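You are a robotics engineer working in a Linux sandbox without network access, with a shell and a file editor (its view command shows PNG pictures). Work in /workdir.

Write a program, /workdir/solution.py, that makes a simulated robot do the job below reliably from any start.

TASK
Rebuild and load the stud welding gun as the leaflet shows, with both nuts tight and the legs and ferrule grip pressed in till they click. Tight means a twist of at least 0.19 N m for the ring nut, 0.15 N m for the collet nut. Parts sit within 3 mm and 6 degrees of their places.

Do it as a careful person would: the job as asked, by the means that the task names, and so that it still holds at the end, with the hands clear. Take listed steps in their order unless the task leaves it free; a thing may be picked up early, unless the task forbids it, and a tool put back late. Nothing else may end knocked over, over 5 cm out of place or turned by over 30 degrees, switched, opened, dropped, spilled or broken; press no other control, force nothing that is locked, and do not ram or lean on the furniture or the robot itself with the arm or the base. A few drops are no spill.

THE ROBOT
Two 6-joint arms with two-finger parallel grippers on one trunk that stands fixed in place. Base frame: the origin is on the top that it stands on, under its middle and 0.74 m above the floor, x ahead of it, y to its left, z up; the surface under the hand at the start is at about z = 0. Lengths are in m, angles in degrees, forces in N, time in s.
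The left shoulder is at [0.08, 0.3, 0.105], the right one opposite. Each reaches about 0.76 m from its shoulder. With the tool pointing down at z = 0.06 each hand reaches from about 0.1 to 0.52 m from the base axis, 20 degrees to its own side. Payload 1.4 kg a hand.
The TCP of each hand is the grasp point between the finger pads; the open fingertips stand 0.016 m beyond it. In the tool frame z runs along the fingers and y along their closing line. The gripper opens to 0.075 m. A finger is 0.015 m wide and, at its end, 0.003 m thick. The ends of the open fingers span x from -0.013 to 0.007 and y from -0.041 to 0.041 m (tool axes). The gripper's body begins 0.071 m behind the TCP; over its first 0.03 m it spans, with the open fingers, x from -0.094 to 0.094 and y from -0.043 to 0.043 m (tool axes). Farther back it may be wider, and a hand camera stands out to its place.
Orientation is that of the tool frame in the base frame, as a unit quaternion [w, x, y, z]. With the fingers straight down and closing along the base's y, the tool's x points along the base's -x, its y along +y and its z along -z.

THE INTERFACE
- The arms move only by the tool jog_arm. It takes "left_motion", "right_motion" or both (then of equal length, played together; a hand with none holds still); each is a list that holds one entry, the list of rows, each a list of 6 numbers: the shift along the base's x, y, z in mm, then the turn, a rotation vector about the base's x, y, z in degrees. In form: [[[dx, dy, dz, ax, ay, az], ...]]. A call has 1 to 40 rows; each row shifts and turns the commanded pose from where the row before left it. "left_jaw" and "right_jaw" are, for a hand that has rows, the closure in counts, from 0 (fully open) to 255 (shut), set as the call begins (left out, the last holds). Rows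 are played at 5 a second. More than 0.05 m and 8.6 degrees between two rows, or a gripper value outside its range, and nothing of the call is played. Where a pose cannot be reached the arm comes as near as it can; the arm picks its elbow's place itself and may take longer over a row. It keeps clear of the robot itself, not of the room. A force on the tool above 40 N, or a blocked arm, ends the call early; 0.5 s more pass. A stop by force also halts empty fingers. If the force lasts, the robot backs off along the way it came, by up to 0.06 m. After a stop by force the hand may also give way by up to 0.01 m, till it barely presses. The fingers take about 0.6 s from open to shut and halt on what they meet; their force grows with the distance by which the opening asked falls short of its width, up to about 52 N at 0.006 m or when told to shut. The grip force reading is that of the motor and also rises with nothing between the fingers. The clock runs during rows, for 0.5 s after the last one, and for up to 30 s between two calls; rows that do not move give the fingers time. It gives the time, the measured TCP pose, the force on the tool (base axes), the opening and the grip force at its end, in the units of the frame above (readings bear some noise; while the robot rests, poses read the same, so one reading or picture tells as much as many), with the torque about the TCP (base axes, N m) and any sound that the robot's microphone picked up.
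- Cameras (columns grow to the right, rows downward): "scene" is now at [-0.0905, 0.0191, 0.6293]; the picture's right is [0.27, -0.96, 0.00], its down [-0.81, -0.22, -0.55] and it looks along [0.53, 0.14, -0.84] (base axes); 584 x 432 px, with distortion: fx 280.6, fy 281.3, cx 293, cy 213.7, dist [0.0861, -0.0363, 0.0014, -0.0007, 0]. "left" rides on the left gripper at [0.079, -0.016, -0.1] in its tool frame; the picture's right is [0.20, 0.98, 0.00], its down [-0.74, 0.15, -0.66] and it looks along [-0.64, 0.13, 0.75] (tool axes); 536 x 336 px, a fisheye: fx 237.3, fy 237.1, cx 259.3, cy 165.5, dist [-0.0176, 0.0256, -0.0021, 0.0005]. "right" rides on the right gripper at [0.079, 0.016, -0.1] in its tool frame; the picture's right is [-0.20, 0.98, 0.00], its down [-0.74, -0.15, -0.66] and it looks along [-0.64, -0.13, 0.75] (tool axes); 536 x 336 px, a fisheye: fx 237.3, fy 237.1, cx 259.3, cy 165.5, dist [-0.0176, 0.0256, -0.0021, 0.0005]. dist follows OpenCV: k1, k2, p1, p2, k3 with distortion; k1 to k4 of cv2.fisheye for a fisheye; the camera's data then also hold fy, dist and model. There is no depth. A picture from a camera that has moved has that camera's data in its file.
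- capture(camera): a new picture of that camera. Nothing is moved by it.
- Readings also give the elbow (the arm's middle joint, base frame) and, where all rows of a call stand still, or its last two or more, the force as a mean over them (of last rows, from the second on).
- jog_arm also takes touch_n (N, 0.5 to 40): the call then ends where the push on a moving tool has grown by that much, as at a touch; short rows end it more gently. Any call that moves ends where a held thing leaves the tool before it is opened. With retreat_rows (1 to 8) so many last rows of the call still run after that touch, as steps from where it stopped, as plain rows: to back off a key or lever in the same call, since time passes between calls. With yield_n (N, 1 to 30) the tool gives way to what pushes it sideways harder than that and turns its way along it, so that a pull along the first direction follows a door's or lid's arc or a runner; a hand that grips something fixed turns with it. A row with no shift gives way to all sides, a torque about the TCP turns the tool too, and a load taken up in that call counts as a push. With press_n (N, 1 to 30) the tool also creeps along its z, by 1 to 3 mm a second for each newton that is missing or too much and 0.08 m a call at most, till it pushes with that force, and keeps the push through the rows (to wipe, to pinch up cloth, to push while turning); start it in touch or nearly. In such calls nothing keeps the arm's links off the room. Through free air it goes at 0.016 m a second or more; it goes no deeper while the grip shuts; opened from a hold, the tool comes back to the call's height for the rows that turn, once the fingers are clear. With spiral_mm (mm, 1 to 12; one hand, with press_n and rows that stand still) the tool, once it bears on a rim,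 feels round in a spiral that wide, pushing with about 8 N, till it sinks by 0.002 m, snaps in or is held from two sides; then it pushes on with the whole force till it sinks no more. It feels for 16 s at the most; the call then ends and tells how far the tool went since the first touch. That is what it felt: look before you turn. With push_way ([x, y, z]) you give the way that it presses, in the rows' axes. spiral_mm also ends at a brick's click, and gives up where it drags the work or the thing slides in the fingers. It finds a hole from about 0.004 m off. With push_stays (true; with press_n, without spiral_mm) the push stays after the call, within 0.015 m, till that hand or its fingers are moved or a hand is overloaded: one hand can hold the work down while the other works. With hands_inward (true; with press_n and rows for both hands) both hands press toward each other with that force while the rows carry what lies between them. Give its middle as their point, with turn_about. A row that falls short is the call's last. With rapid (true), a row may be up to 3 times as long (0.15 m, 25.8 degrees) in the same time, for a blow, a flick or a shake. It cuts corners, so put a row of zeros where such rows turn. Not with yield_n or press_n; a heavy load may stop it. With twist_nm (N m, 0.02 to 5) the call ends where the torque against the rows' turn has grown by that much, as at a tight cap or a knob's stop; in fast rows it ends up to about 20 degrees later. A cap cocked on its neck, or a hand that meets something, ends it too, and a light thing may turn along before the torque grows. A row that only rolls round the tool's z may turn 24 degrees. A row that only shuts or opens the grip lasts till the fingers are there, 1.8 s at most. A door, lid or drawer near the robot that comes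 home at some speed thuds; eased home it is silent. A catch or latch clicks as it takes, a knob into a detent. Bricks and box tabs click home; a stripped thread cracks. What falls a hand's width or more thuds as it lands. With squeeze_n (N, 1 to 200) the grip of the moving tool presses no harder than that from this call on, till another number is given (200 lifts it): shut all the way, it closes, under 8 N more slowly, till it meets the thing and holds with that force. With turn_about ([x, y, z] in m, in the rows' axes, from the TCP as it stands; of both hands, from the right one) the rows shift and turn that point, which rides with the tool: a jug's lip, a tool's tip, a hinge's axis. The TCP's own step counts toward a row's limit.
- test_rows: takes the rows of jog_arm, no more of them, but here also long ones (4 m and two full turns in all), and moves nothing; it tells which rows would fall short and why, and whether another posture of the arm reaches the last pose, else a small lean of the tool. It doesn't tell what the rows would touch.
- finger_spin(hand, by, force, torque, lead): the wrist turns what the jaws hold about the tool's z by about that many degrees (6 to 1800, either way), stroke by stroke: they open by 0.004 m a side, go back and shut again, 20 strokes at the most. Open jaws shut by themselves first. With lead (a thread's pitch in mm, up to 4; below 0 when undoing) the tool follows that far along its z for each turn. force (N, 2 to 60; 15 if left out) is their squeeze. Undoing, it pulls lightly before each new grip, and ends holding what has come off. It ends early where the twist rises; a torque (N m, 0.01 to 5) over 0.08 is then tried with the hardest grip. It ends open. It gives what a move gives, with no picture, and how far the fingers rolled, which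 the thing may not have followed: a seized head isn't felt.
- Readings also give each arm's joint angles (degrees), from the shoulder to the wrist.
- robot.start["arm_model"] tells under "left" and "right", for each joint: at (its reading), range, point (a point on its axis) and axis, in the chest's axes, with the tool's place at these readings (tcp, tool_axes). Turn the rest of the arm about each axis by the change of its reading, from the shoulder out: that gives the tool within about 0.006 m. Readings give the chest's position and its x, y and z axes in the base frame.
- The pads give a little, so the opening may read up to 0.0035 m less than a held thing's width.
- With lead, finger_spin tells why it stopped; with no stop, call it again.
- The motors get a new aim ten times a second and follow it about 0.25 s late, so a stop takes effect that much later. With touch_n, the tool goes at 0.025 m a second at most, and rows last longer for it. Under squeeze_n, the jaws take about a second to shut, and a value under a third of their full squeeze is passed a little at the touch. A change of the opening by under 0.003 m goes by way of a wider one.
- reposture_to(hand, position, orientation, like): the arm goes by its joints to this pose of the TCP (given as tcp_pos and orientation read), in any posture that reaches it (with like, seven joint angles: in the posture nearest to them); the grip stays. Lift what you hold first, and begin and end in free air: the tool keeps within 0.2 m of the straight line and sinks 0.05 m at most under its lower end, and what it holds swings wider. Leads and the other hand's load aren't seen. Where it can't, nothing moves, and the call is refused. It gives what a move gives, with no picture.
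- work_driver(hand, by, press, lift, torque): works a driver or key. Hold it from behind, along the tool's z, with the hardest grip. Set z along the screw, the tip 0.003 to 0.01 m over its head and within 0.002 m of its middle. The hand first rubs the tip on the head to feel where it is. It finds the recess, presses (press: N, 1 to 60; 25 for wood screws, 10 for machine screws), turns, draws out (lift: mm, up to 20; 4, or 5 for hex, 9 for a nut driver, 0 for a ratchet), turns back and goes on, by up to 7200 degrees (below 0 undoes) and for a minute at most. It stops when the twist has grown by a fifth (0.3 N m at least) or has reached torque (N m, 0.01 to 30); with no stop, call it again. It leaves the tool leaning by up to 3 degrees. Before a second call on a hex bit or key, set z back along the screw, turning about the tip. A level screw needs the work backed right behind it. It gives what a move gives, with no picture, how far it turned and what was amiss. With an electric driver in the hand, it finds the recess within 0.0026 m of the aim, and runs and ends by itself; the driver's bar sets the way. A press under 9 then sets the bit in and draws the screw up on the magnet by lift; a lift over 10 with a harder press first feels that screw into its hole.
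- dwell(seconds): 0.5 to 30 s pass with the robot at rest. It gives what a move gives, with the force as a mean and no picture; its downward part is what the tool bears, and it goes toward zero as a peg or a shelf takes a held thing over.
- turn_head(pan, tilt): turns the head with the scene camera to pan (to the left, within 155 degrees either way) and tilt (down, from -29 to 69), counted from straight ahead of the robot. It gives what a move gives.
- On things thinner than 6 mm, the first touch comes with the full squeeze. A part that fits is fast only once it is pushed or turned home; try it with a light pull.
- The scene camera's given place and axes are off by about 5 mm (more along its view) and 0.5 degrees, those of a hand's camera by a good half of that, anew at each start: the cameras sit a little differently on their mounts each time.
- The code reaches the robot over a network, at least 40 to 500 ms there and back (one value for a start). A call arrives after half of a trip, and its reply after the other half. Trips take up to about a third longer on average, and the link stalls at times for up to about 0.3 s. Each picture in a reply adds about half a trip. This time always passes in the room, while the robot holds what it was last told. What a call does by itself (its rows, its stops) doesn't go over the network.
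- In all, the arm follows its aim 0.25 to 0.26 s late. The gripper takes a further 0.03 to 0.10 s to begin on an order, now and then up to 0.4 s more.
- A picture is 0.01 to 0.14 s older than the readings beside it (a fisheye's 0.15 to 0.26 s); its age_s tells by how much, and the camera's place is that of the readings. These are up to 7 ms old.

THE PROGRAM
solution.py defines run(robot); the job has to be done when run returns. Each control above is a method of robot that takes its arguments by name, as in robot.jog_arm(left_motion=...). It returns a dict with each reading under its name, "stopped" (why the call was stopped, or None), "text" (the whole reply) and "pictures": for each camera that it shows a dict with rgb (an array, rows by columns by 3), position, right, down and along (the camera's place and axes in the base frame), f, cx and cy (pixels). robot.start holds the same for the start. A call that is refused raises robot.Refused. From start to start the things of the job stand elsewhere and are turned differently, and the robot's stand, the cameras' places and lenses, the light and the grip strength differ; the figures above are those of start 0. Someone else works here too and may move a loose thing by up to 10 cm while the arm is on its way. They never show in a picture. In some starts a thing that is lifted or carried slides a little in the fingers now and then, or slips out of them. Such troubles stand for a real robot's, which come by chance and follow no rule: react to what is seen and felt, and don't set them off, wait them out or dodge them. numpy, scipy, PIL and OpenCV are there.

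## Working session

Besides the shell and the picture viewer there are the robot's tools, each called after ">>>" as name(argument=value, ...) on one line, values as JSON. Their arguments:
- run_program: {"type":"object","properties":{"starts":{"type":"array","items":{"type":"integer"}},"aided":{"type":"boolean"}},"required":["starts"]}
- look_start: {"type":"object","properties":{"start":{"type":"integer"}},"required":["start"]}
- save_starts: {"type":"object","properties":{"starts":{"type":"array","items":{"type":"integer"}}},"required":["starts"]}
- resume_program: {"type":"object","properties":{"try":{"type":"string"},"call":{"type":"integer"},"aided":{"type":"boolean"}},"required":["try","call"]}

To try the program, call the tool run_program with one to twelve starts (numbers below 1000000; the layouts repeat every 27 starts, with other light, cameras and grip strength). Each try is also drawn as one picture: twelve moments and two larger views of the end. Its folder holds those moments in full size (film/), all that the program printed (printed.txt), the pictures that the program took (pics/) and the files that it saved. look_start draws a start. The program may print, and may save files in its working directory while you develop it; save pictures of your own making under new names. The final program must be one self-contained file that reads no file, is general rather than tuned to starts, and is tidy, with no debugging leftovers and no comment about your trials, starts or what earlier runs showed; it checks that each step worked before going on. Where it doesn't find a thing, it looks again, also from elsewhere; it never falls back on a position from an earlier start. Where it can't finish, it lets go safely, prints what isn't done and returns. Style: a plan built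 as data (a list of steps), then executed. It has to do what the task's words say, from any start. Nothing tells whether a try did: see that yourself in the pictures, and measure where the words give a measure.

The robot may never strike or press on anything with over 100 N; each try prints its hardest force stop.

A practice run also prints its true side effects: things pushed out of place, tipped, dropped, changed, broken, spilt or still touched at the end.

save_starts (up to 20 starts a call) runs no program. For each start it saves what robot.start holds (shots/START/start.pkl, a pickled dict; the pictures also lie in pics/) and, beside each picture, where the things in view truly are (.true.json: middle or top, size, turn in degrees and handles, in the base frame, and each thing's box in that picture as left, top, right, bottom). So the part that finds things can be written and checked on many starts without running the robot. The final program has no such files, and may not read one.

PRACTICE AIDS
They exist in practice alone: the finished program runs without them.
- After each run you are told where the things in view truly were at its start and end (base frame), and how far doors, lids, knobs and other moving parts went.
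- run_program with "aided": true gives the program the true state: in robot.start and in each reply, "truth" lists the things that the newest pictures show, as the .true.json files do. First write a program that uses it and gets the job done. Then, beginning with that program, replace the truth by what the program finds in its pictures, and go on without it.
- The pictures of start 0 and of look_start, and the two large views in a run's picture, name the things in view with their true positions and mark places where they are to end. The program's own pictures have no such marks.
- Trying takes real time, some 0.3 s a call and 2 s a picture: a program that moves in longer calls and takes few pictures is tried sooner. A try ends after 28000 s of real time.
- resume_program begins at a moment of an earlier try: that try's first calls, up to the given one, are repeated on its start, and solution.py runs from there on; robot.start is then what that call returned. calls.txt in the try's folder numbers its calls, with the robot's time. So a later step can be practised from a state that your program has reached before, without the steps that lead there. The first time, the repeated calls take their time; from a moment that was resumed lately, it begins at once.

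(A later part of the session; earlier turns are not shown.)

View /workdir/tmp/a.png

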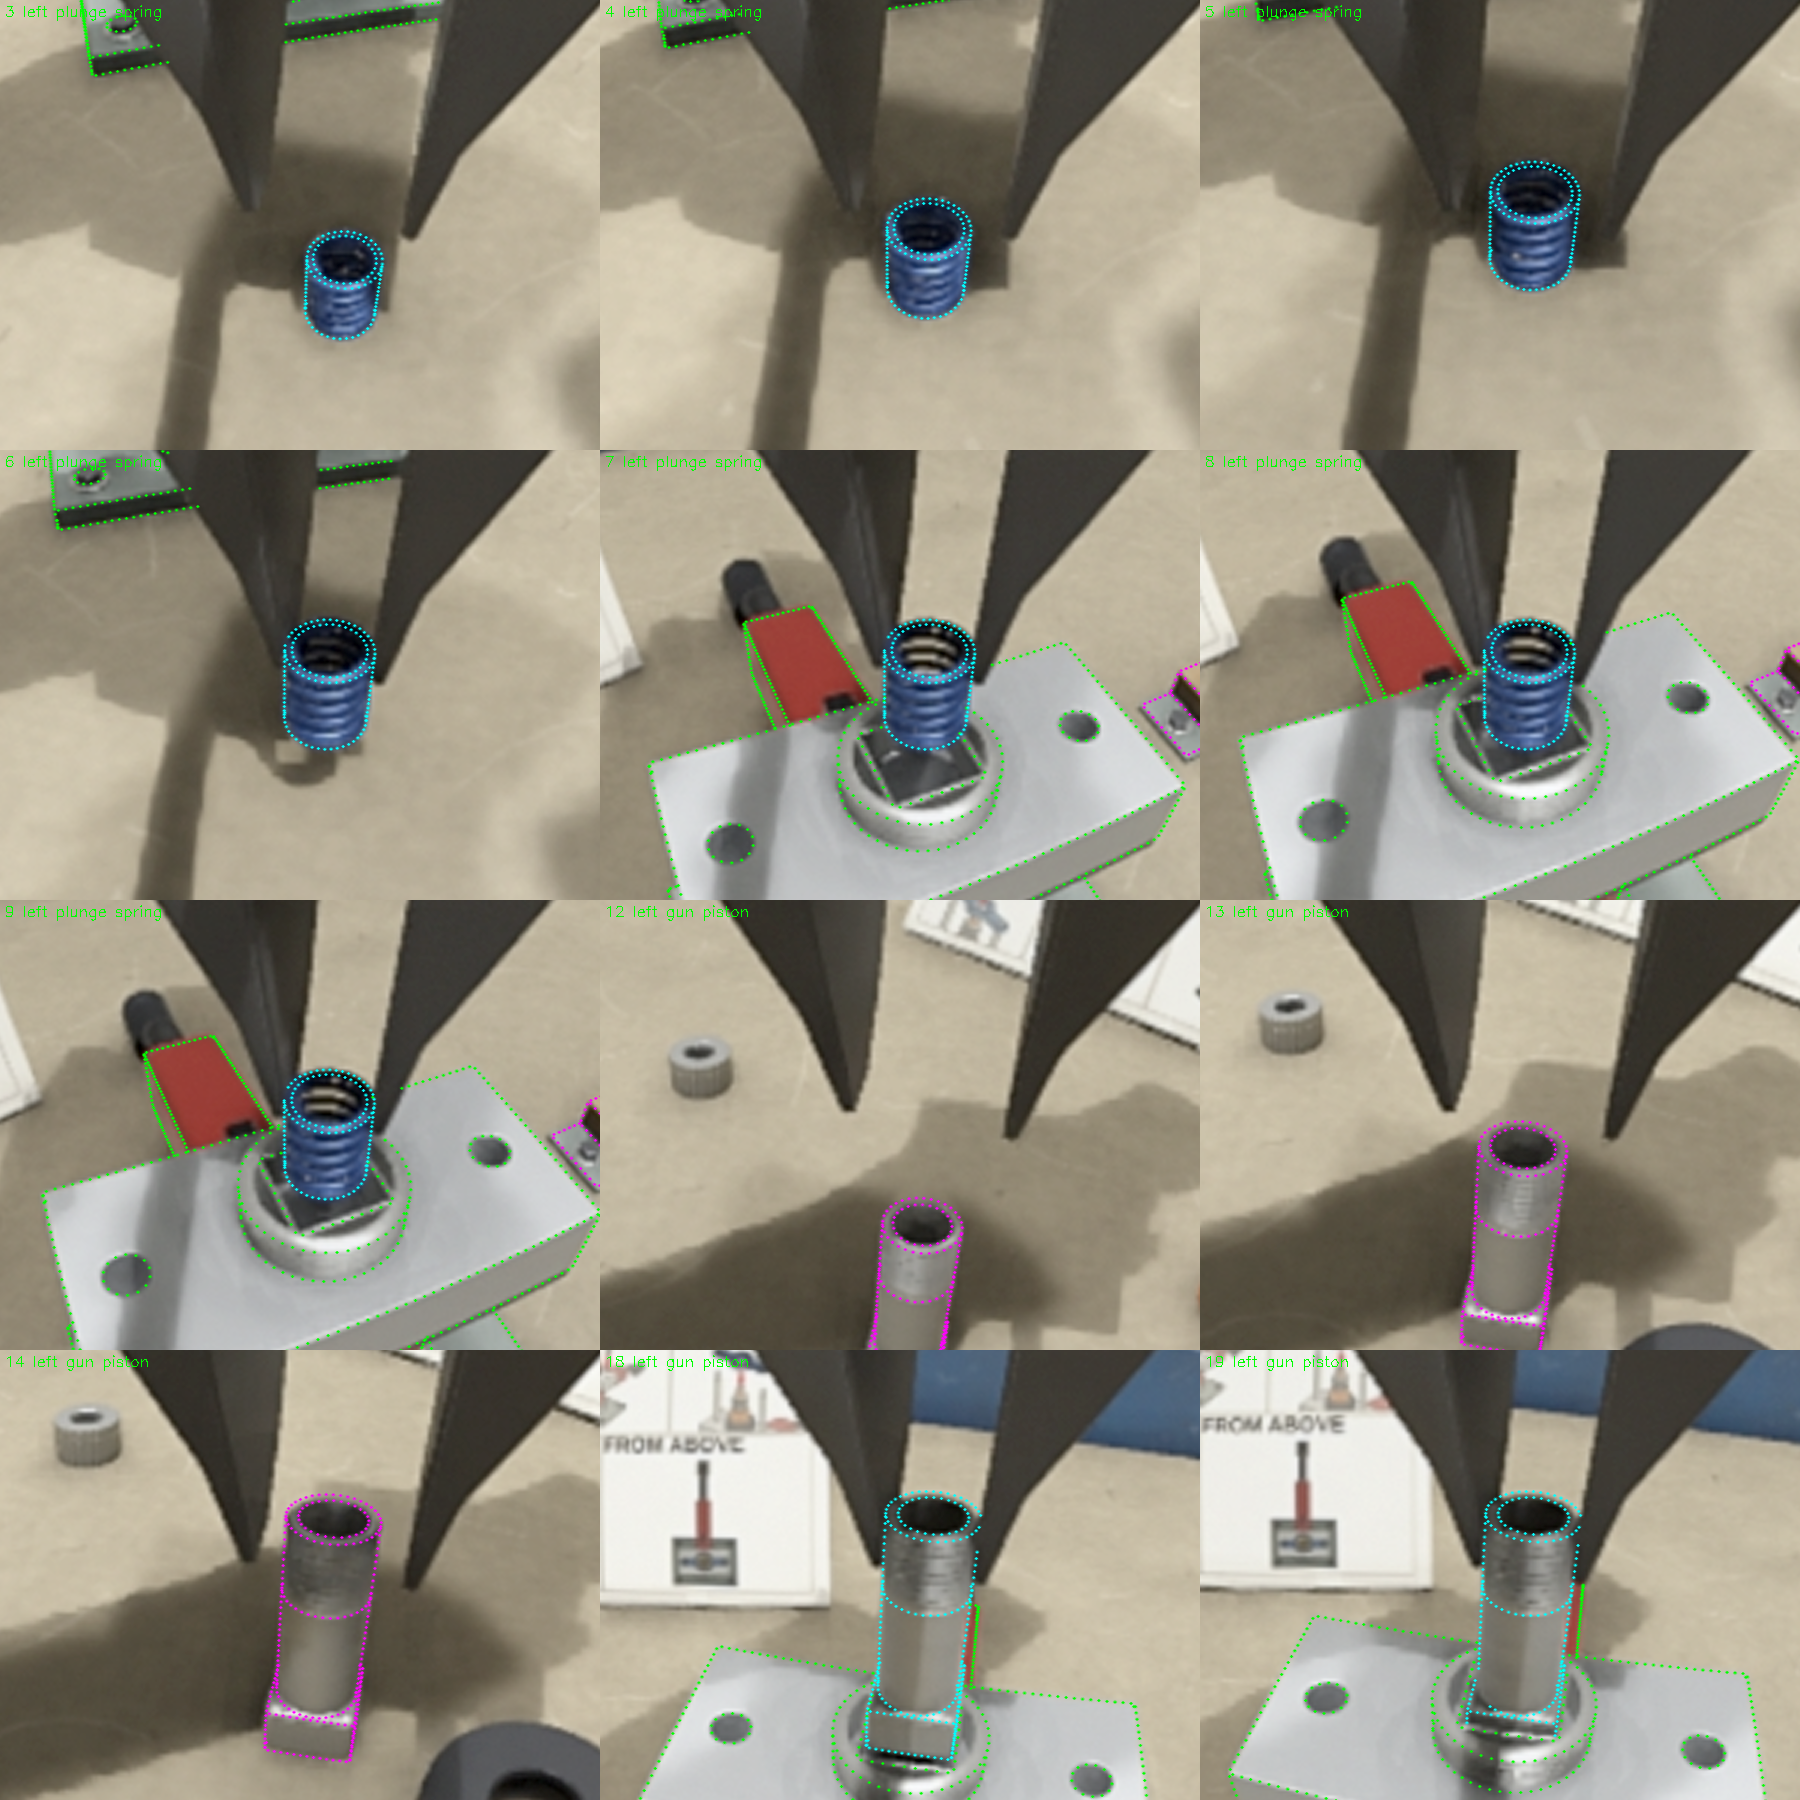

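```bash
cd /workdir; ls; wc -l src/*.py tmp/*.py solution.py; cat solution.py
```

```text
__pycache__
ba.py
cam.py
dev.py
kin.py
lib0.py
lib1.py
models.py
pics
py
runs
shots
solution.py
src
start0
tmp
view.py
  147 src/arm.py
  144 src/belief.py
  413 src/geo.py
   68 src/grasps.py
   68 src/handling.py
   80 src/kinematics.py
  117 src/sight.py
  125 src/space.py
   94 src/things.py
   64 src/world.py
   27 tmp/ba1.py
   13 tmp/devworld.py
    8 tmp/err1.py
   33 tmp/err2.py
   32 tmp/fing.py
   16 tmp/fr.py
   18 tmp/gun0.py
   60 tmp/harness.py
   15 tmp/kin0.py
   14 tmp/reach.py
   19 tmp/selfc.py
   22 tmp/show.py
   14 tmp/t.py
    6 tmp/t2.py
   13 tmp/top.py
   36 solution.py
 1666 total
import sys
sys.path[:0]=['/workdir/tmp']
from harness import *
from handling import *
def rel(w,b): return untwist(inv(w.gun.pose)@b.pose)
def park(w,arm):
    s=1 if arm.side=='left' else -1
    travel(w,arm,pose(SHOULDER[arm.side]*[1,1,0]+rot_z(s*50)@[230,0,170],pointing(s*50,10)))
def bring(w,b,hold,xy,z,yaw=0):
    arm=hold.arm;kind=KINDS[b.name]
    travel(w,arm,holding(apply(w.gun.pose,[*xy,z+14]),kind.tip,hold.leave,hold.pitch))
    for dz,tol in ((14,0),(4,1),(4,.5)):
        if tol:
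            T=tool_for(b,w.gun.pose@pose([*xy,z+dz],rot_z(rel(w,b)[5]-wrap(rel(w,b)[5]-yaw,kind.period or 360))));print(' settle',arm.settle(T,tol,b.local[:3,3]))
        v=w.look(arm.side);v.measure(b);print(' hover',rel(w,b),np.sqrt(np.diag(w.belief.doubt(w.gun,b))),told(b.name))
def lower(w,b,xy,z,yaw=0,mm=1.5,look=True):
    arm=w.arms[b.parent.side];kind=KINDS[b.name]
    T=tool_for(b,w.gun.pose@pose([*xy,z],rot_z(rel(w,b)[5]-wrap(rel(w,b)[5]-yaw,kind.period or 360))));arm.glide(T,mm,free=False)
    print(' lowered to',z,rel(w,b),'F',w.rig.reply[arm.side+'_force'],arm.strain)
    if look: w.look(arm.side).measure(b);print('   seen',rel(w,b),told(b.name))
def leave(w,b):
    arm=w.arms[b.parent.side];arm.relax();b.ride(w.gun);arm.load=None;arm.open_to(KINDS[b.name].width+7);arm.glide(shifted(arm.pose,25*UP),5)
    w.look(arm.side);print(' left',told(b.name))
@guarded
def run(robot):
    w=World(Spy(robot));T=truths(robot.start['truth']);st=T['long weld stud'];T['rack']=pose(st[:3,3]*[1,1,0],st[:3,:3]@rot_z(90));T['gun']=T['rack']@pose([-50,245,0]);seed(w,T,1)
    for v in w.first_views.values(): print(v.name,v.measure(w.gun),v.measure(w.rack))
    L,R=w.arms['left'],w.arms['right'];park(w,R)
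    for name,z in (('plunge spring',125),('gun piston',125)):
        b=w.parts[name];tag(name)
        hold=ways_to_hold(w,b,w.gun.pose@pose([0,0,z-6]),20,[L])[0];print(name,hold.pitch,hold.take,hold.leave)
        take(w,b,hold);print(' taken',L.width,untwist(b.local),told(name));bring(w,b,hold,(0,0),z)
        if name=='plunge spring': lower(w,b,(0,0),115);leave(w,b);checkpoint(w,'spring')
        else:
            for zz in (119,113,108,104,100,96): lower(w,b,(0,0),zz)
            leave(w,b);checkpoint(w,'piston')
```

```bash
cd /workdir; cat src/geo.py src/kinematics.py
```

```text
import cv2
import numpy as np
from scipy.spatial import ConvexHull
from scipy.spatial.transform import Rotation

# ---------------------------------------------------------------- poses (mm, degrees)

RAD = np.pi / 180
UP = np.array([0.0, 0.0, 1.0])


def norm(v):
    return float(np.linalg.norm(v))


def unit(v):
    v = np.asarray(v, float)
    return v / (np.linalg.norm(v, axis=-1, keepdims=True) + 1e-12)


def wrap(angle, period=360.0):
    return (angle + period / 2) % period - period / 2


def bearing(v):
    return float(np.arctan2(v[1], v[0]) / RAD)


def rot(vector):
    return cv2.Rodrigues(np.asarray(vector, float) * RAD)[0]


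def rotvec(R):
    return Rotation.from_matrix(R[:3, :3]).as_rotvec() / RAD


def rot_x(a):
    return rot([a, 0, 0])


def rot_y(a):
    return rot([0, a, 0])


def rot_z(a):
    return rot([0, 0, a])


def pose(p=(0, 0, 0), R=None):
    T = np.eye(4)
    T[:3, 3] = p
    if R is not None:
        T[:3, :3] = R
    return T


def inv(T):
    return pose(-T[:3, :3].T @ T[:3, 3], T[:3, :3].T)


def apply(T, points):
    return np.asarray(points, float) @ T[:3, :3].T + T[:3, 3]


def twist(d):
    """The pose for a shift d[:3] and a rotation vector d[3:]."""
    return pose(d[:3], rot(d[3:]))


def untwist(T):
    return np.concatenate([T[:3, 3], rotvec(T)])


def shifted(T, v):
    return pose(T[:3, 3] + v, T[:3, :3])


def turned(T, vector, about):
    R = rot(vector)
    return pose(about + R @ (T[:3, 3] - about), R @ T[:3, :3])


def lean(T):
    """The angle between a pose's z and the vertical."""
    return float(np.arccos(np.clip(T[2, 2], -1, 1)) / RAD)


# ---------------------------------------------------------------- shapes

SKIN = 0.35


class Lathe:
    """A solid of revolution about a vertical axis; the profile runs anticlockwise in (r, z)."""

    def __init__(self, profile, at=(0, 0), rims=None, sides=None):
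        self.profile = np.array(profile, float)
        self.at = np.array([*at, 0.0])
        count = len(profile)
        self.rims = [i for i in (range(count) if rims is None else rims) if profile[i][0] > 0]
        self.sides = list(range(count) if sides is None else sides)
        self.radius = self.profile[:, 0].max()
        self.low, self.high = self.profile[:, 1].min(), self.profile[:, 1].max()
        self.corners = self.at + [(x, y, z) for x in (-self.radius, self.radius)
                                  for y in (-self.radius, self.radius) for z in (self.low, self.high)]
        self.table = None

    def curves(self, eye):
        found = [("ring", self.at + [0, 0, z], r) for r, z in self.profile[self.rims]]
        d = eye - self.at
        far, way = np.hypot(d[0], d[1]) + 1e-6, np.arctan2(d[1], d[0])
        for i in self.sides:
            (r0, z0), (r1, z1) = self.profile[i], self.profile[(i + 1) % len(self.profile)]
            if z1 > z0 and r0 > 0:
                cos = np.clip((r0 + (d[2] - z0) * (r1 - r0) / (z1 - z0)) / far, -1, 1)
                for a in way + np.arccos(cos) * np.array([1, -1]):
                    e = np.array([np.cos(a), np.sin(a), 0])
                    found.append(("line" if abs(cos) < 1 else "none",
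                                  self.at + r0 * e + z0 * UP, self.at + r1 * e + z1 * UP))
        return found

    def distance(self, points):
        out = np.hypot(points[:, 0] - self.at[0], points[:, 1] - self.at[1]) - self.radius
        off = np.maximum(self.low - points[:, 2], points[:, 2] - self.high)
        return np.hypot(out.clip(0), off.clip(0)) + np.minimum(np.maximum(out, off), 0)

    def hides(self, points, eye):
        if self.table is None:
            outline = self.profile - [0, self.low]
            outline[outline[:, 0] <= 0, 0] = -2
            table = np.zeros((int((self.high - self.low) * 8) + 17, int(self.radius * 8) + 26), np.uint8)
            cv2.fillPoly(table, [np.round(outline * 8 + [16, 8]).astype(np.int32)], 1)
            self.table = cv2.distanceTransform(table, cv2.DIST_L2, 3) > SKIN * 8 + 0.5
        p, d = points - self.at, unit(eye - points)
        a = d[:, 0] ** 2 + d[:, 1] ** 2 + 1e-9
        b = (p[:, :2] * d[:, :2]).sum(1)
        root = np.sqrt(np.maximum(b * b - a * ((p[:, :2] ** 2).sum(1) - self.radius ** 2), 0))
        ends = (np.array([self.low, self.high]) - p[:, 2:]) / (d[:, 2:] + 1e-9)
        near = np.maximum(np.maximum((-b - root) / a, ends.min(1)), 0)
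        far = np.minimum(np.minimum((-b + root) / a, ends.max(1)), np.linalg.norm(eye - points, axis=1))
        hidden = np.zeros(len(points), bool)
        i = np.flatnonzero(far > near)
        t = near[i, None] + (far - near)[i, None] * np.linspace(0, 1, 28)
        q = p[i, None] + d[i, None] * t[..., None]
        row = np.round((q[..., 2] - self.low) * 8 + 8).astype(int)
        hidden[i] = self.table[row, np.round(np.hypot(q[..., 0], q[..., 1]) * 8 + 16).astype(int)].any(1)
        return hidden


class Hull:
    """A convex solid; edges are the corner pairs that show in pictures (by default all creases)."""

    def __init__(self, corners, edges=None):
        self.corners = np.array(corners, float)
        hull = ConvexHull(self.corners)
        self.planes = np.unique(hull.equations.round(5), axis=0)
        if edges is None:
            edges = sorted({tuple(sorted(set(hull.simplices[i]) & set(hull.simplices[j])))
                            for i, near in enumerate(hull.neighbors) for j in near
                            if hull.equations[i, :3] @ hull.equations[j, :3] < 0.95})
        self.edges = edges

    def curves(self, eye):
        return [("line", self.corners[i], self.corners[j]) for i, j in self.edges]

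    def distance(self, points):
        return (points @ self.planes[:, :3].T + self.planes[:, 3]).max(1)

    def hides(self, points, eye):
        height = points @ self.planes[:, :3].T + self.planes[:, 3] + SKIN
        rise = (eye - points) @ self.planes[:, :3].T + 1e-9
        t = -height / rise
        return np.where(rise < 0, t, 0).max(1).clip(0) < np.where(rise > 0, t, 1).min(1).clip(None, 1)


class Mark:
    """Edges that lie on the surface of a solid."""

    def __init__(self, *curves):
        self.lines = [(kind, np.array(a, float), np.array(b, float)) for kind, a, b in curves]
        self.corners = np.zeros((0, 3))

    def curves(self, eye):
        return self.lines

    def distance(self, points):
        return np.full(len(points), np.inf)

    def hides(self, points, eye):
        return np.zeros(len(points), bool)


class Balls:
    """Balls (x, y, z, radius) that stand for something in the way."""

    def __init__(self, balls):
        self.balls = balls

    def hides(self, points, eye):
        rays, centres = unit(points - eye), self.balls[:, :3] - eye
        along = (rays @ centres.T).clip(0, np.linalg.norm(points - eye, axis=1)[:, None])
        return ((centres ** 2).sum(1) - 2 * along * (rays @ centres.T) + along ** 2 < self.balls[:, 3] ** 2).any(1)


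def box(x, y, z, edges=None):
    return Hull([(a, b, c) for a in x for b in y for c in z], edges)


def tube(inner, outer, low, high, at=(0, 0), **shown):
    return Lathe([(inner, low), (outer, low), (outer, high), (inner, high)], at, **shown)


def edge_points(shape, eye, spacing, counts=None):
    """Points on the edges of a shape (a list of solids) seen from eye, their tangents and curves."""
    curves = [c for solid in shape for c in solid.curves(eye)]
    if counts is None:
        counts = [0 if kind == "none" else
                  int(max(6, 2 * np.pi * b / spacing) if kind == "ring" else norm(b - a) / spacing)
                  for kind, a, b in curves]
    points, tangents = [], []
    for (kind, a, b), n in zip(curves, counts):
        t = (np.arange(n) + 0.5) / max(n, 1)
        if kind == "ring":
            c, s = np.cos(2 * np.pi * t), np.sin(2 * np.pi * t)
            points.append(a + b * np.stack([c, s, 0 * t], 1))
            tangents.append(np.stack([-s, c, 0 * t], 1))
        else:
            points.append(a + (b - a) * t[:, None])
            tangents.append(np.tile(unit(b - a), (n, 1)))
    return np.concatenate(points), np.concatenate(tangents), np.repeat(np.arange(len(counts)), counts)


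def hidden(points, bodies):
    """Which points (camera frame) lie behind one of the bodies, given as (shape, pose in camera)."""
    mask = np.zeros(len(points), bool)
    for shape, T in bodies:
        back = inv(T)
        local = apply(back, points)
        for solid in shape:
            left = np.flatnonzero(~mask)
            mask[left] = solid.hides(local[left], back[:3, 3])
    return mask


# ---------------------------------------------------------------- pictures

class Picture:
    def __init__(self, data):
        u, _, v = np.linalg.svd(np.array([data["right"], data["down"], data["along"]], float).T)
        self.given = pose(np.array(data["position"]) * 1000, u @ v)
        self.rgb = np.ascontiguousarray(data["rgb"])
        self.f = np.array([data["f"], data.get("fy", data["f"])], float)
        self.c = np.array([data["cx"], data["cy"]], float)
        self.k = np.array([*data.get("dist", ()), 0, 0, 0, 0, 0], float)
        self.fisheye = data.get("model") == "fisheye"
        self.size = np.array(self.rgb.shape[1::-1])
        root = np.sqrt(self.rgb.astype(np.float32) + 12) * 20
        mix = np.array([[0.3, 0.5, 0.2], [1.1, -1.1, 0], [0.5, 0.5, -1.0]], np.float32)
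        self.tones = cv2.GaussianBlur(root @ mix.T, (0, 0), 0.55)
        self.fields = {}

    def field(self, blur):
        """The direction of the edges at each pixel (as a doubled angle), smeared by blur pixels."""
        if blur not in self.fields:
            gx = cv2.Sobel(self.tones, cv2.CV_32F, 1, 0) / 8
            gy = cv2.Sobel(self.tones, cv2.CV_32F, 0, 1) / 8
            xx, xy, yy = (gx * gx).sum(2), (gx * gy).sum(2), (gy * gy).sum(2)
            power = xx + yy
            around = cv2.GaussianBlur(power, (0, 0), 1.5)
            field = np.dstack([xx - yy, 2 * xy]) / (0.3 * power + 1.4 * around + 12)[..., None]
            self.fields[blur] = cv2.GaussianBlur(field, (0, 0), blur) * np.hypot(1, blur) if blur else field
        return self.fields[blur]

    def project(self, points):
        X, k = np.asarray(points, float), self.k
        if self.fisheye:
            r = np.hypot(X[..., 0], X[..., 1]) + 1e-9
            t = np.arctan2(r, X[..., 2]).clip(0, 1.6)
            s = t * t
            m = X[..., :2] * (t * (1 + s * (k[0] + s * (k[1] + s * (k[2] + s * k[3])))) / r)[..., None]
        else:
            x, y = (np.moveaxis(X[..., :2], -1, 0) / np.maximum(X[..., 2], 1e-3)).clip(-1.6, 1.6)
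            s = x * x + y * y
            g = 1 + s * (k[0] + s * (k[1] + s * k[4]))
            m = np.stack([x * g + 2 * k[2] * x * y + k[3] * (s + 2 * x * x),
                          y * g + k[2] * (s + 2 * y * y) + 2 * k[3] * x * y], -1)
        return m * self.f + self.c

    def ray(self, pixels):
        aim = (np.asarray(pixels, float) - self.c) / self.f
        m = aim.copy()
        for _ in range(12):
            r = np.linalg.norm(m, axis=-1, keepdims=True) + 1e-9
            d = np.concatenate([m * np.sin(r) / r, np.cos(r)] if self.fisheye else [m, np.ones_like(r)], -1)
            m = m + aim - (self.project(d) - self.c) / self.f
        return unit(d)

    def shows(self, pixels, border=4):
        inside = ((pixels >= border) & (pixels <= self.size - 1 - border)).all(-1)
        if self.fisheye:
            inside &= np.linalg.norm(pixels - self.c, axis=-1) < 258 - border
        return inside

    def sample(self, pixels, image=None):
        image = self.tones if image is None else image
        grid = np.asarray(pixels, np.float32).reshape(len(pixels), -1, 2)
        values = cv2.remap(image, grid, None, cv2.INTER_LINEAR, borderMode=cv2.BORDER_REPLICATE)
        return values.reshape(pixels.shape[:-1] + image.shape[2:])

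    def edges_across(self, pixels, normals, reach):
        """Offsets along each normal and the strength of the edge peaks found there (0 where none)."""
        steps = np.arange(-reach - 1.5, reach + 1.6, 0.5)
        along = normals[:, ::-1] * [1, -1]
        line = pixels[:, None] + normals[:, None] * steps[:, None]
        tones = sum(self.sample(line + along[:, None] * s) for s in (-1.0, 0.0, 1.0)) / 3
        slope = np.linalg.norm(tones[:, 2:] - tones[:, :-2], axis=2)
        a, b, c = slope[:, :-2], slope[:, 1:-1], slope[:, 2:]
        offsets = steps[2:-2] + 0.25 * ((c - a) / np.maximum(2 * b - a - c, 1e-6)).clip(-1, 1)
        return offsets, np.where((b > a) & (b >= c), b, 0)


EDGE_BIAS = 0.3


class Outline:
    """The edge points of one shape that a picture shows, given its pose T in the camera."""

    def __init__(self, picture, shape, T, bodies=(), spacing=2.0):
        self.picture = picture
        eye = inv(T)[:3, 3]
        points, tangents, curve = edge_points(shape, eye, spacing * norm(eye) / picture.f[0])
        self.points, self.tangents = points, tangents
        X = apply(T, points)
        keep = (X[:, 2] > 10) & picture.shows(picture.project(X))
        keep &= np.abs((unit(X) * (tangents @ T[:3, :3].T)).sum(1)) < 0.95
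        keep[keep] = ~hidden(X[keep], [(shape, T), *bodies])
        self.kept, self.all_curves = keep, curve
        self.points, self.tangents, self.curve = points[keep], tangents[keep], curve[keep]

    def __len__(self):
        return len(self.points)

    def project(self, T):
        pixels = self.picture.project(apply(T, self.points))
        along = unit(self.picture.project(apply(T, self.points + 0.05 * self.tangents)) - pixels)
        return pixels, along[:, ::-1] * [1, -1]

    def jacobian(self, T, pixels, normals):
        """How far each point moves across its edge for a twist of the shape in its own frame."""
        X = apply(T, self.points)
        g = np.stack([((self.picture.project(X + 0.01 * T[:3, i]) - pixels) * normals).sum(1) * 100
                      for i in range(3)], 1)
        return np.hstack([g, np.cross(self.points, g) * RAD])

    def match(self, pixels, normals, spread):
        """For each point the offset to its likeliest edge, and how much that is to be trusted."""
        offsets, strength = self.picture.edges_across(pixels, normals, float(np.ceil(2.5 * spread)))
        clear = strength ** 2 / (strength ** 2 + 6.0 ** 2)
        likely = clear * strength ** 0.3 * np.exp(-0.5 * (offsets / spread) ** 2)
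        rows, best = np.arange(len(pixels)), likely.argmax(1)
        found = offsets[rows, best]
        trust = clear[rows, best] * np.exp(-0.5 * (found / spread) ** 2)
        return found, trust * likely[rows, best] / (likely.sum(1) + 1e-9)

    def equations(self, T, blur):
        """Six equations of unit noise for the twist that lays the outline on the edges, and the mean trust."""
        pixels, normals = self.project(T)
        offsets, trust = self.match(pixels, normals, blur)
        rows = np.column_stack([self.jacobian(T, pixels, normals), offsets])
        weight = trust / (0.75 * blur) ** 2
        member = (self.curve == np.unique(self.curve)[:, None]) * weight
        shared = member @ rows
        normal = rows.T @ (rows * weight[:, None]) - shared.T @ (shared / (member.sum(1) + EDGE_BIAS ** -2)[:, None])
        power, axes = np.linalg.eigh(normal[:6, :6])
        root = np.sqrt(power.clip(1e-9))
        return (axes * root).T, axes.T @ normal[:6, 6] / root, float(trust.mean())

    def score(self, T, twists, blur, most=160):
        """How well the picture's edges agree with the outline after each of the twists."""
        pick = slice(None, None, max(1, len(self) // most))
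        pixels, normals = (v[pick] for v in self.project(T))
        moved = pixels[:, None] + np.einsum("nij,kj->nki", self.flow(T)[pick], twists, optimize=True)
        field = self.picture.sample(moved, self.picture.field(blur))
        doubled = np.stack([normals[:, 0] ** 2 - normals[:, 1] ** 2, 2 * normals.prod(1)], 1)
        return np.einsum("nki,ni->k", field, doubled.astype(np.float32), optimize=True) / len(pixels)

    def flow(self, T):
        X = apply(T, self.points)
        g = np.stack([self.picture.project(X + 0.01 * T[:3, i]) - self.picture.project(X)
                      for i in range(3)], 2) * 100
        return np.concatenate([g, np.cross(self.points[:, None], g) * RAD], 2)

    def search(self, T, covariance):
        """The twist within the covariance that best lays the outline on the picture, and its score."""
        flow = self.flow(T)
        values, vectors = np.linalg.eigh(covariance)
        root = vectors * np.sqrt(values.clip(0))
        power, axes = np.linalg.eigh(root.T @ np.einsum("nij,nik->jk", flow, flow) @ root / len(self))
        sigma = np.sqrt(power.clip(1e-12))
        basis, sigma = (root @ axes)[:, sigma > 0.5], sigma[sigma > 0.5]
        rng = np.random.default_rng(0)
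        count = int(min(12000, 40 * np.prod(1 + sigma * 1.2)))
        z = rng.normal(size=(count, len(sigma))) * 1.25
        z[0] = 0
        cost = min(0.02, 1.0 / len(self))
        for blur, keep, step in ((2.0, 60, 1.6), (1.2, 40, 1.0), (1.2, 20, 0.7), (0, 8, 0.4), (0, 1, 0)):
            score = self.score(T, z @ basis.T, blur)
            order = np.argsort(cost * (z * z).sum(1) - score)[:keep]
            z, best = z[order], score[order[0]]
            if step:
                z = np.concatenate([z, (z[:, None] + rng.normal(size=(keep, 30, len(sigma)))
                                        * np.minimum(step / sigma, 0.7)).reshape(keep * 30, len(sigma))])
        return basis @ z[0], float(best)
from geo import *

# ---------------------------------------------------------------- the arms' geometry

SIDES = ("left", "right")
SHOULDER = {"left": np.array([60.0, 300, 105]), "right": np.array([60.0, -300, 105])}
LIMITS = {"left": np.array([[-173.0, -88, -88, -178, -88, -118], [148, 118, 85, -2, 88, 118]]),
          "right": np.array([[-148.0, -88, -88, -178, -88, -118], [173, 118, 85, -2, 88, 118]])}
LINKS = ((0, 0, 0), (20, 0, 0), (0, 0, 264), (245, 0, 60), (0, 0, -74), (0, 0, 0))
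AXES = (2, 1, 1, 1, 0, 2)
DOWN = np.diag([-1.0, 1, -1])
TOOL = pose((-44, 0, -166.3), DOWN)


def pointing(yaw, pitch):
    """The tool's orientation with its fingers tipped from straight down by pitch toward yaw."""
    return rot_z(yaw) @ rot_y(-pitch) @ DOWN


def link_poses(side, q):
    """The poses of the six links and of the tool, for joint angles of shape (..., 6)."""
    q = np.asarray(q, float) * RAD
    T, poses = pose(SHOULDER[side]), []
    for j, (link, axis) in enumerate(zip(LINKS, AXES)):
        a, b = (axis + 1) % 3, (axis + 2) % 3
        joint = np.tile(pose(link), q.shape[:-1] + (1, 1))
        joint[..., a, a] = joint[..., b, b] = np.cos(q[..., j])
        joint[..., b, a], joint[..., a, b] = np.sin(q[..., j]), -np.sin(q[..., j])
        T = T @ joint
        poses.append(T)
    return np.stack(poses + [T @ TOOL], -3)


def forward(side, q):
    return link_poses(side, q)[..., 6, :, :]


def joint_rates(side, q, point=None):
    """Shift of a point (by default the TCP) and turn of the tool per degree of each joint."""
    poses = link_poses(side, q)
    axes = poses[np.arange(6), :3, AXES]
    point = poses[6, :3, 3] if point is None else point
    return np.hstack([np.cross(axes, point - poses[:6, :3, 3]) * RAD, axes]).T


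def inverse(side, T):
    """Joint angles for tool poses of shape (..., 4, 4); NaN where the arm is too short."""
    wrist = T @ inv(TOOL)
    x, y, z = np.moveaxis(wrist[..., :3, 3] - SHOULDER[side], -1, 0)
    turn = np.arctan2(y, x)
    cos, sin = np.cos(turn)[..., None], np.sin(turn)[..., None]
    ahead = cos * wrist[..., 0, :3] + sin * wrist[..., 1, :3]
    across = cos * wrist[..., 1, :3] - sin * wrist[..., 0, :3]
    slope = np.arctan2(ahead[..., 2], wrist[..., 2, 2])
    r = np.hypot(x, y) - LINKS[1][0] - LINKS[4][2] * np.sin(slope)
    z = z - LINKS[4][2] * np.cos(slope)
    upper, fore, far = LINKS[2][2], norm(LINKS[3]), np.hypot(r, z)
    bend = (upper ** 2 + far ** 2 - fore ** 2) / (2 * upper * far)
    lift = np.arctan2(r, z) - np.arccos(np.where(np.abs(bend) <= 1, bend, np.nan))
    elbow = np.arctan2(r - upper * np.sin(lift), z - upper * np.cos(lift)) - np.arctan2(LINKS[3][0], LINKS[3][2])
    return np.stack([turn, lift, elbow - lift, slope - elbow, -np.arcsin(across[..., 2].clip(-1, 1)),
                     np.arctan2(across[..., 0], across[..., 1])], -1) / RAD


def joint_room(side, q):
    """How far the joint nearest to its end is from it."""
    return np.nan_to_num(np.minimum(q - LIMITS[side][0], LIMITS[side][1] - q).min(-1), nan=-99)


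def between(a, b, step):
    """Evenly spaced values after a up to b, no component moving by more than step."""
    count = max(1, int(np.ceil(np.abs((np.asarray(b, float) - a) / step).max() - 1e-6)))
    return [a + (np.asarray(b, float) - a) * (i + 1) / count for i in range(count)]


def straight(A, B, mm, degrees):
    """Poses after A up to B along a straight line."""
    shift, turn = B[:3, 3] - A[:3, 3], rotvec(B[:3, :3] @ A[:3, :3].T)
    return [pose(A[:3, 3] + t * shift, rot(t * turn) @ A[:3, :3])
            for t in between(0.0, 1.0, 1 / max(norm(shift) / mm, norm(turn) / degrees, 1))]
```

```bash
cd /workdir; cat src/belief.py src/things.py
```

```text
from kinematics import *

# ---------------------------------------------------------------- what is where: one Kalman filter


def adjoint(T):
    """Turns a twist in the frame T into the same twist in T's parent."""
    R, p = T[:3, :3], T[:3, 3]
    return np.block([[R, np.cross(p, R.T).T * RAD], [np.zeros((3, 3)), R]])


def spread(sigma, about=None):
    """The covariance of a twist with these deviations along the axes of the frame about."""
    covariance = np.diag(np.square(sigma, dtype=float))
    return covariance if about is None else adjoint(about) @ covariance @ adjoint(about).T


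class Belief:
    """The joint uncertainty of all frames: hands, cameras, fixtures and parts."""

    def __init__(self):
        self.frames = []
        self.covariance = np.zeros((0, 0))

    def add(self, sigma):
        start = len(self.covariance)
        self.covariance = np.pad(self.covariance, (0, len(sigma)))
        self.covariance[start:, start:] = spread(sigma)
        return slice(start, start + len(sigma))

    def relative(self, a, b):
        """The pose of frame b in frame a (None is the table), and its derivative by the state."""
        if a is None:
            return b.pose, b.jacobian()
        T = inv(a.pose) @ b.pose
        return T, b.jacobian() - adjoint(inv(T)) @ a.jacobian()

    def doubt(self, a, b):
        J = self.relative(a, b)[1]
        return J @ self.covariance @ J.T

    def fuse(self, a, b, weights, values):
        """Takes in that weights @ (the error twist of b in a) was measured as values, at unit noise."""
        H = weights @ self.relative(a, b)[1]
        cross = self.covariance @ H.T
        gain = cross @ np.linalg.inv(H @ cross + np.eye(len(H)))
        self.covariance = self.covariance - gain @ cross.T
        self.covariance = (self.covariance + self.covariance.T) / 2
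        for frame in self.frames:
            frame.correct(gain @ values)

    def rewrite(self, slot, rows, noise):
        """Replaces the errors in slot by rows @ (the state's error) plus noise."""
        F = np.eye(len(self.covariance))
        F[slot] = rows
        self.covariance = F @ self.covariance @ F.T
        self.covariance[slot, slot] += noise


class Frame:
    """An uncertain pose that rides on a parent frame, or stands on the table."""

    def __init__(self, belief, T, sigma, parent=None):
        self.belief, self.local, self.parent = belief, T, parent
        self.slot = belief.add(sigma)
        belief.frames.append(self)

    @property
    def pose(self):
        return self.local if self.parent is None else self.parent.pose @ self.local

    @property
    def position(self):
        return self.pose[:3, 3]

    def own_rows(self):
        return np.eye(len(self.belief.covariance))[self.slot]

    def jacobian(self):
        if self.parent is None:
            return self.own_rows()
        return self.own_rows() + adjoint(inv(self.local)) @ self.parent.jacobian()

    def correct(self, error):
        self.local = self.local @ twist(error[self.slot])

    def put(self, T, sigma, parent=None):
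        """Forgets all that was known and starts from T in the parent."""
        self.local, self.parent = T, parent
        self.belief.rewrite(self.slot, 0, spread(sigma))

    def ride(self, parent):
        """Stays where it is, but from now on moves with this parent."""
        self.local, rows = self.belief.relative(parent, self)
        self.parent = parent
        self.belief.rewrite(self.slot, rows, 0)

    def loosen(self, sigma, about=None):
        self.belief.covariance[self.slot, self.slot] += spread(sigma, about)

    def tie(self, other, T, sigma, about=None):
        """Takes in that this frame lies at T in the other, within sigma along the axes of about."""
        weights = np.diag(1 / np.array(sigma, float)) @ adjoint(np.eye(4) if about is None else inv(about))
        error = untwist(inv(self.belief.relative(other, self)[0]) @ T)
        self.belief.fuse(other, self, weights, weights @ error)


class Wrist(Frame):
    """Where a hand truly is: the read joints plus their offsets, a shift, and a drifting rest."""

    DRIFT = np.array([0.8, 0.8, 0.8, 0.25, 0.25, 0.25])

    def __init__(self, belief, side):
        super().__init__(belief, np.eye(4), self.DRIFT)
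        self.side, self.joints, self.offsets = side, None, np.zeros(9)
        self.offset_slot = belief.add([1.0, 0.8, 0.8, 2.6, 2.2, 2.6, 11, 9, 4])

    def true(self, q):
        return pose(self.offsets[6:]) @ forward(self.side, q + self.offsets[:6]) @ self.local

    def joints_for(self, T):
        """What the joints have to read for the hand to be truly at T."""
        return inverse(self.side, pose(-self.offsets[6:]) @ T @ inv(self.local)) - self.offsets[:6]

    @property
    def pose(self):
        return self.true(self.joints)

    def jacobian(self):
        J, back = self.own_rows(), self.pose[:3, :3].T
        rates = np.hstack([joint_rates(self.side, self.joints + self.offsets[:6]), np.eye(6, 3)])
        J[:, self.offset_slot] = np.kron(np.eye(2), back) @ rates
        return J

    def correct(self, error):
        super().correct(error)
        self.offsets = self.offsets + error[self.offset_slot]

    def move(self, joints):
        if self.joints is not None and norm(joints - self.joints) > 0.15:
            kept = np.exp(-0.01 - norm(joints - self.joints) / 120)
            self.local = twist(kept * untwist(self.local))
            self.belief.rewrite(self.slot, kept * self.own_rows(), spread(self.DRIFT) * (1 - kept ** 2))
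        self.joints = joints
from dataclasses import dataclass

from belief import *

# ---------------------------------------------------------------- the things of the job

BLOCK_TOP, BOSS_TOP, LEG_SPAN = 113.7, 124.9, 46.0
BORE = [(11.1 * x, 11.1 * y, BOSS_TOP) for x, y in ((1, 1), (-1, 1), (-1, -1), (1, -1))]

GUN = [box((-29, 29), (-60, 60), (89, BLOCK_TOP)),
       tube(0, 18.5, BLOCK_TOP, BOSS_TOP),
       Mark(*[("ring", (0, y, BLOCK_TOP), 5.2) for y in (-LEG_SPAN, LEG_SPAN)],
            *[("line", BORE[i], BORE[i - 1]) for i in range(4)]),
       box((-54.8, 54.8), (-75, 75), (0, 7.9)),
       tube(0, 39.3, 7.9, 28.1),
       tube(0, 30.75, 28.1, 89, rims=[1]),
       *[tube(0, 5.7, 7.9, 11.5, (x, y), rims=[2], sides=[]) for x in (-41, 41) for y in (-61, 61)],
       Hull([(x, y, z) for y in (-15, 15) for x, z in ((20, 46.5), (20, 75.8), (137, 26.6), (137, 57.2))],
            [(0, 2), (1, 3), (2, 3), (4, 6), (5, 7), (6, 7), (3, 7), (2, 6)]),
       box((30, 66), (-8, 8), (66, 84), []),
       Hull([(x, y, z) for y in (-13, 13) for x, z in ((137, 30), (137, 54), (180, 0), (218, 0), (218, 30))], [])]

RACK = [box((-18, 18), (-120, 70), (3.3, 18.6)),
        box((-18, 18), (-139, 89), (0, 3.3), [(1, 3), (5, 7), (1, 5), (3, 7)]),
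        Mark(("ring", (0, 50, 18.6), 6))]

LEAFLET = [Hull([(x, y, z) for x in (-210.5, 210.5) for y, z in ((-95, 4), (55, 264.7), (-92, 0), (97, 0), (59, 262))],
                [(0, 5), (1, 6), (0, 1), (5, 6)])]

BACK_WALL = [box((0, 300), (-2000, 2000), (-800, 1500), [])]
MAST = [tube(0, 62, 0, 12), tube(0, 45, 12, 50), tube(0, 25, 50, 700)]
ARM_FOOT = [box((-38, 38), (-102, 102), (0, 5))]

SPRING = [tube(7.2, 8.6, 0.5, 20.3, rims=[1, 2, 3])]
PISTON = [box((-9.6, 9.6), (-9.6, 9.6), (0, 12.4)),
          Lathe([(0, 12.4), (8.85, 12.4), (8.85, 40.5), (8.85, 57.2), (6.55, 57.2), (6.55, 30), (0, 30)],
                rims=[1, 2, 3, 4])]
RING_NUT = [tube(9.65, 23.55, 0, 14.9, rims=[1, 2, 3])]
BELLOWS = [Lathe([(9.6, 0), (12.3, 0), (15.3, 1.5), (15.3, 17.2), (12.3, 19.1), (9.6, 19.1)], rims=[0, 2, 3, 5])]
COLLET = [tube(4.0, 5.7, 0, 36.2)]
COLLET_NUT = [tube(6.3, 13.2, 0, 15.1, rims=[1, 2, 3])]
STUD = [tube(0, 3.6, 0, 47.6)]
LEG = [Lathe([(0, 0), (4.9, 0), (4.9, 103.1), (2.95, 103.1), (2.95, 115.4), (0, 115.4)], rims=[1, 2, 4])]
FOOT_PLATE = [tube(12.2, 19.9, 0, 9.3),
              *[tube(3.5, 8.9, 0, 7.5, (x, 0)) for x in (-LEG_SPAN, LEG_SPAN)],
              *[box(x, (-7.5, 7.5), (0, 7.3), [(0, 4), (1, 5), (2, 6), (3, 7)]) for x in ((-41, -17), (17, 41))]]
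GRIP = [Lathe([(5.6, 0), (11.75, 0), (11.75, 10.5), (15.2, 10.5), (15.2, 18.7), (9, 18.7), (9, 10.2), (5.6, 10.2)],
              rims=[0, 1, 3, 4, 5, 7])]
FERRULE = [tube(4.4, 8.45, 0, 14.8)]


def finger_shape(sign, width, carrier):
    def corners(*points):
        return [(x, sign * (y + width / 2), z) for x, y, z in points]

    middle = (7.5, 0, -12.6), (7.5, 6.5, -12.6), (-16.5, 0, 1.9), (-16.5, 6.5, 1.9)
    heel = (-42.8, 0, -38.1), (-42.8, 12.5, -38.1)
    solids = [Hull(corners((7.5, 0, 15.6), (7.5, 1.5, 15.6), (-4.5, 0, 15.6), (-4.5, 1.5, 15.6), *middle),
                   [(1, 5), (2, 6), (0, 2)]),
              Hull(corners(*middle, (11.7, 0, -51.6), (11.7, 20.9, -57.9), *heel), [(1, 5), (2, 6)]),
              Hull(corners((11.7, 3, -57.9), (11.7, 20.9, -57.9), (11.7, 4, -64), (11.7, 20.9, -64), *heel,
                           (-60, 0, -64.6), (-60, 20.9, -64.6), (-20, 3, -64.6), (-20, 20.9, -64.6)),
                   [(1, 3)] if carrier else [(1, 3), (2, 3), (3, 9)])]
    if carrier:
        solids.append(Hull(corners(*[(x, y, z) for x in (-25, 11.7) for y in (-32, 20.9) for z in (-68.6, -65.3)]),
                           [(5, 7), (6, 7), (2, 6)]))
    return solids


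def hand_shape(side, width):
    sign = 1 if side == "left" else -1
    return [*finger_shape(sign, width, True), *finger_shape(-sign, width, False),
            box((-94, 8), (-43, 43), (-130, -69), [])]


# Balls (x, y, z, radius) that enclose each link, in the link's frame.
LINK_BALLS = ([(0, 0, -75, 42), (0, 0, -35, 42), (20, 0, 0, 52)],
              [(0, 0, 60, 42), (0, 0, 110, 38), (0, 0, 160, 40), (0, 0, 210, 48), (0, 0, 264, 60)],
              [(15, 0, 55, 56), (75, 0, 60, 46), (130, 0, 60, 38), (185, 0, 60, 38), (245, 0, 60, 50)],
              [(10, 0, -35, 44), (40, 0, -72, 42)],
              [(0, 0, 0, 38)],
              [(0, 0, -38, 35)])


def hand_balls(side, width):
    """Balls that enclose the gripper's body, its camera and then its fingers, in the tool frame."""
    y = -16 if side == "left" else 16
    balls = [(x, side_y, -92, 29) for x in (-72, -44, -14) for side_y in (-21, 21)]
    balls += [(22, y, -125, 16), (50, y, -120, 14), (81, y, -106, 22)]
    for z, count in ((-57, 3), (-41, 3), (-27, 4), (-15, 4), (-5, 4), (3, 4), (9, 4), (14.2, 4)):
        half = 0.75 + 0.135 * (15.6 - z)
        for x in np.linspace(-4.5 - 0.72 * (15.6 - z) + half, 7.5 - 0.1 * min(z + 12, 0) - half, count):
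            balls += [(x, sign * (width / 2 + half), z, half * 1.15 + 0.3) for sign in (-1, 1)]
    return np.array(balls)
```

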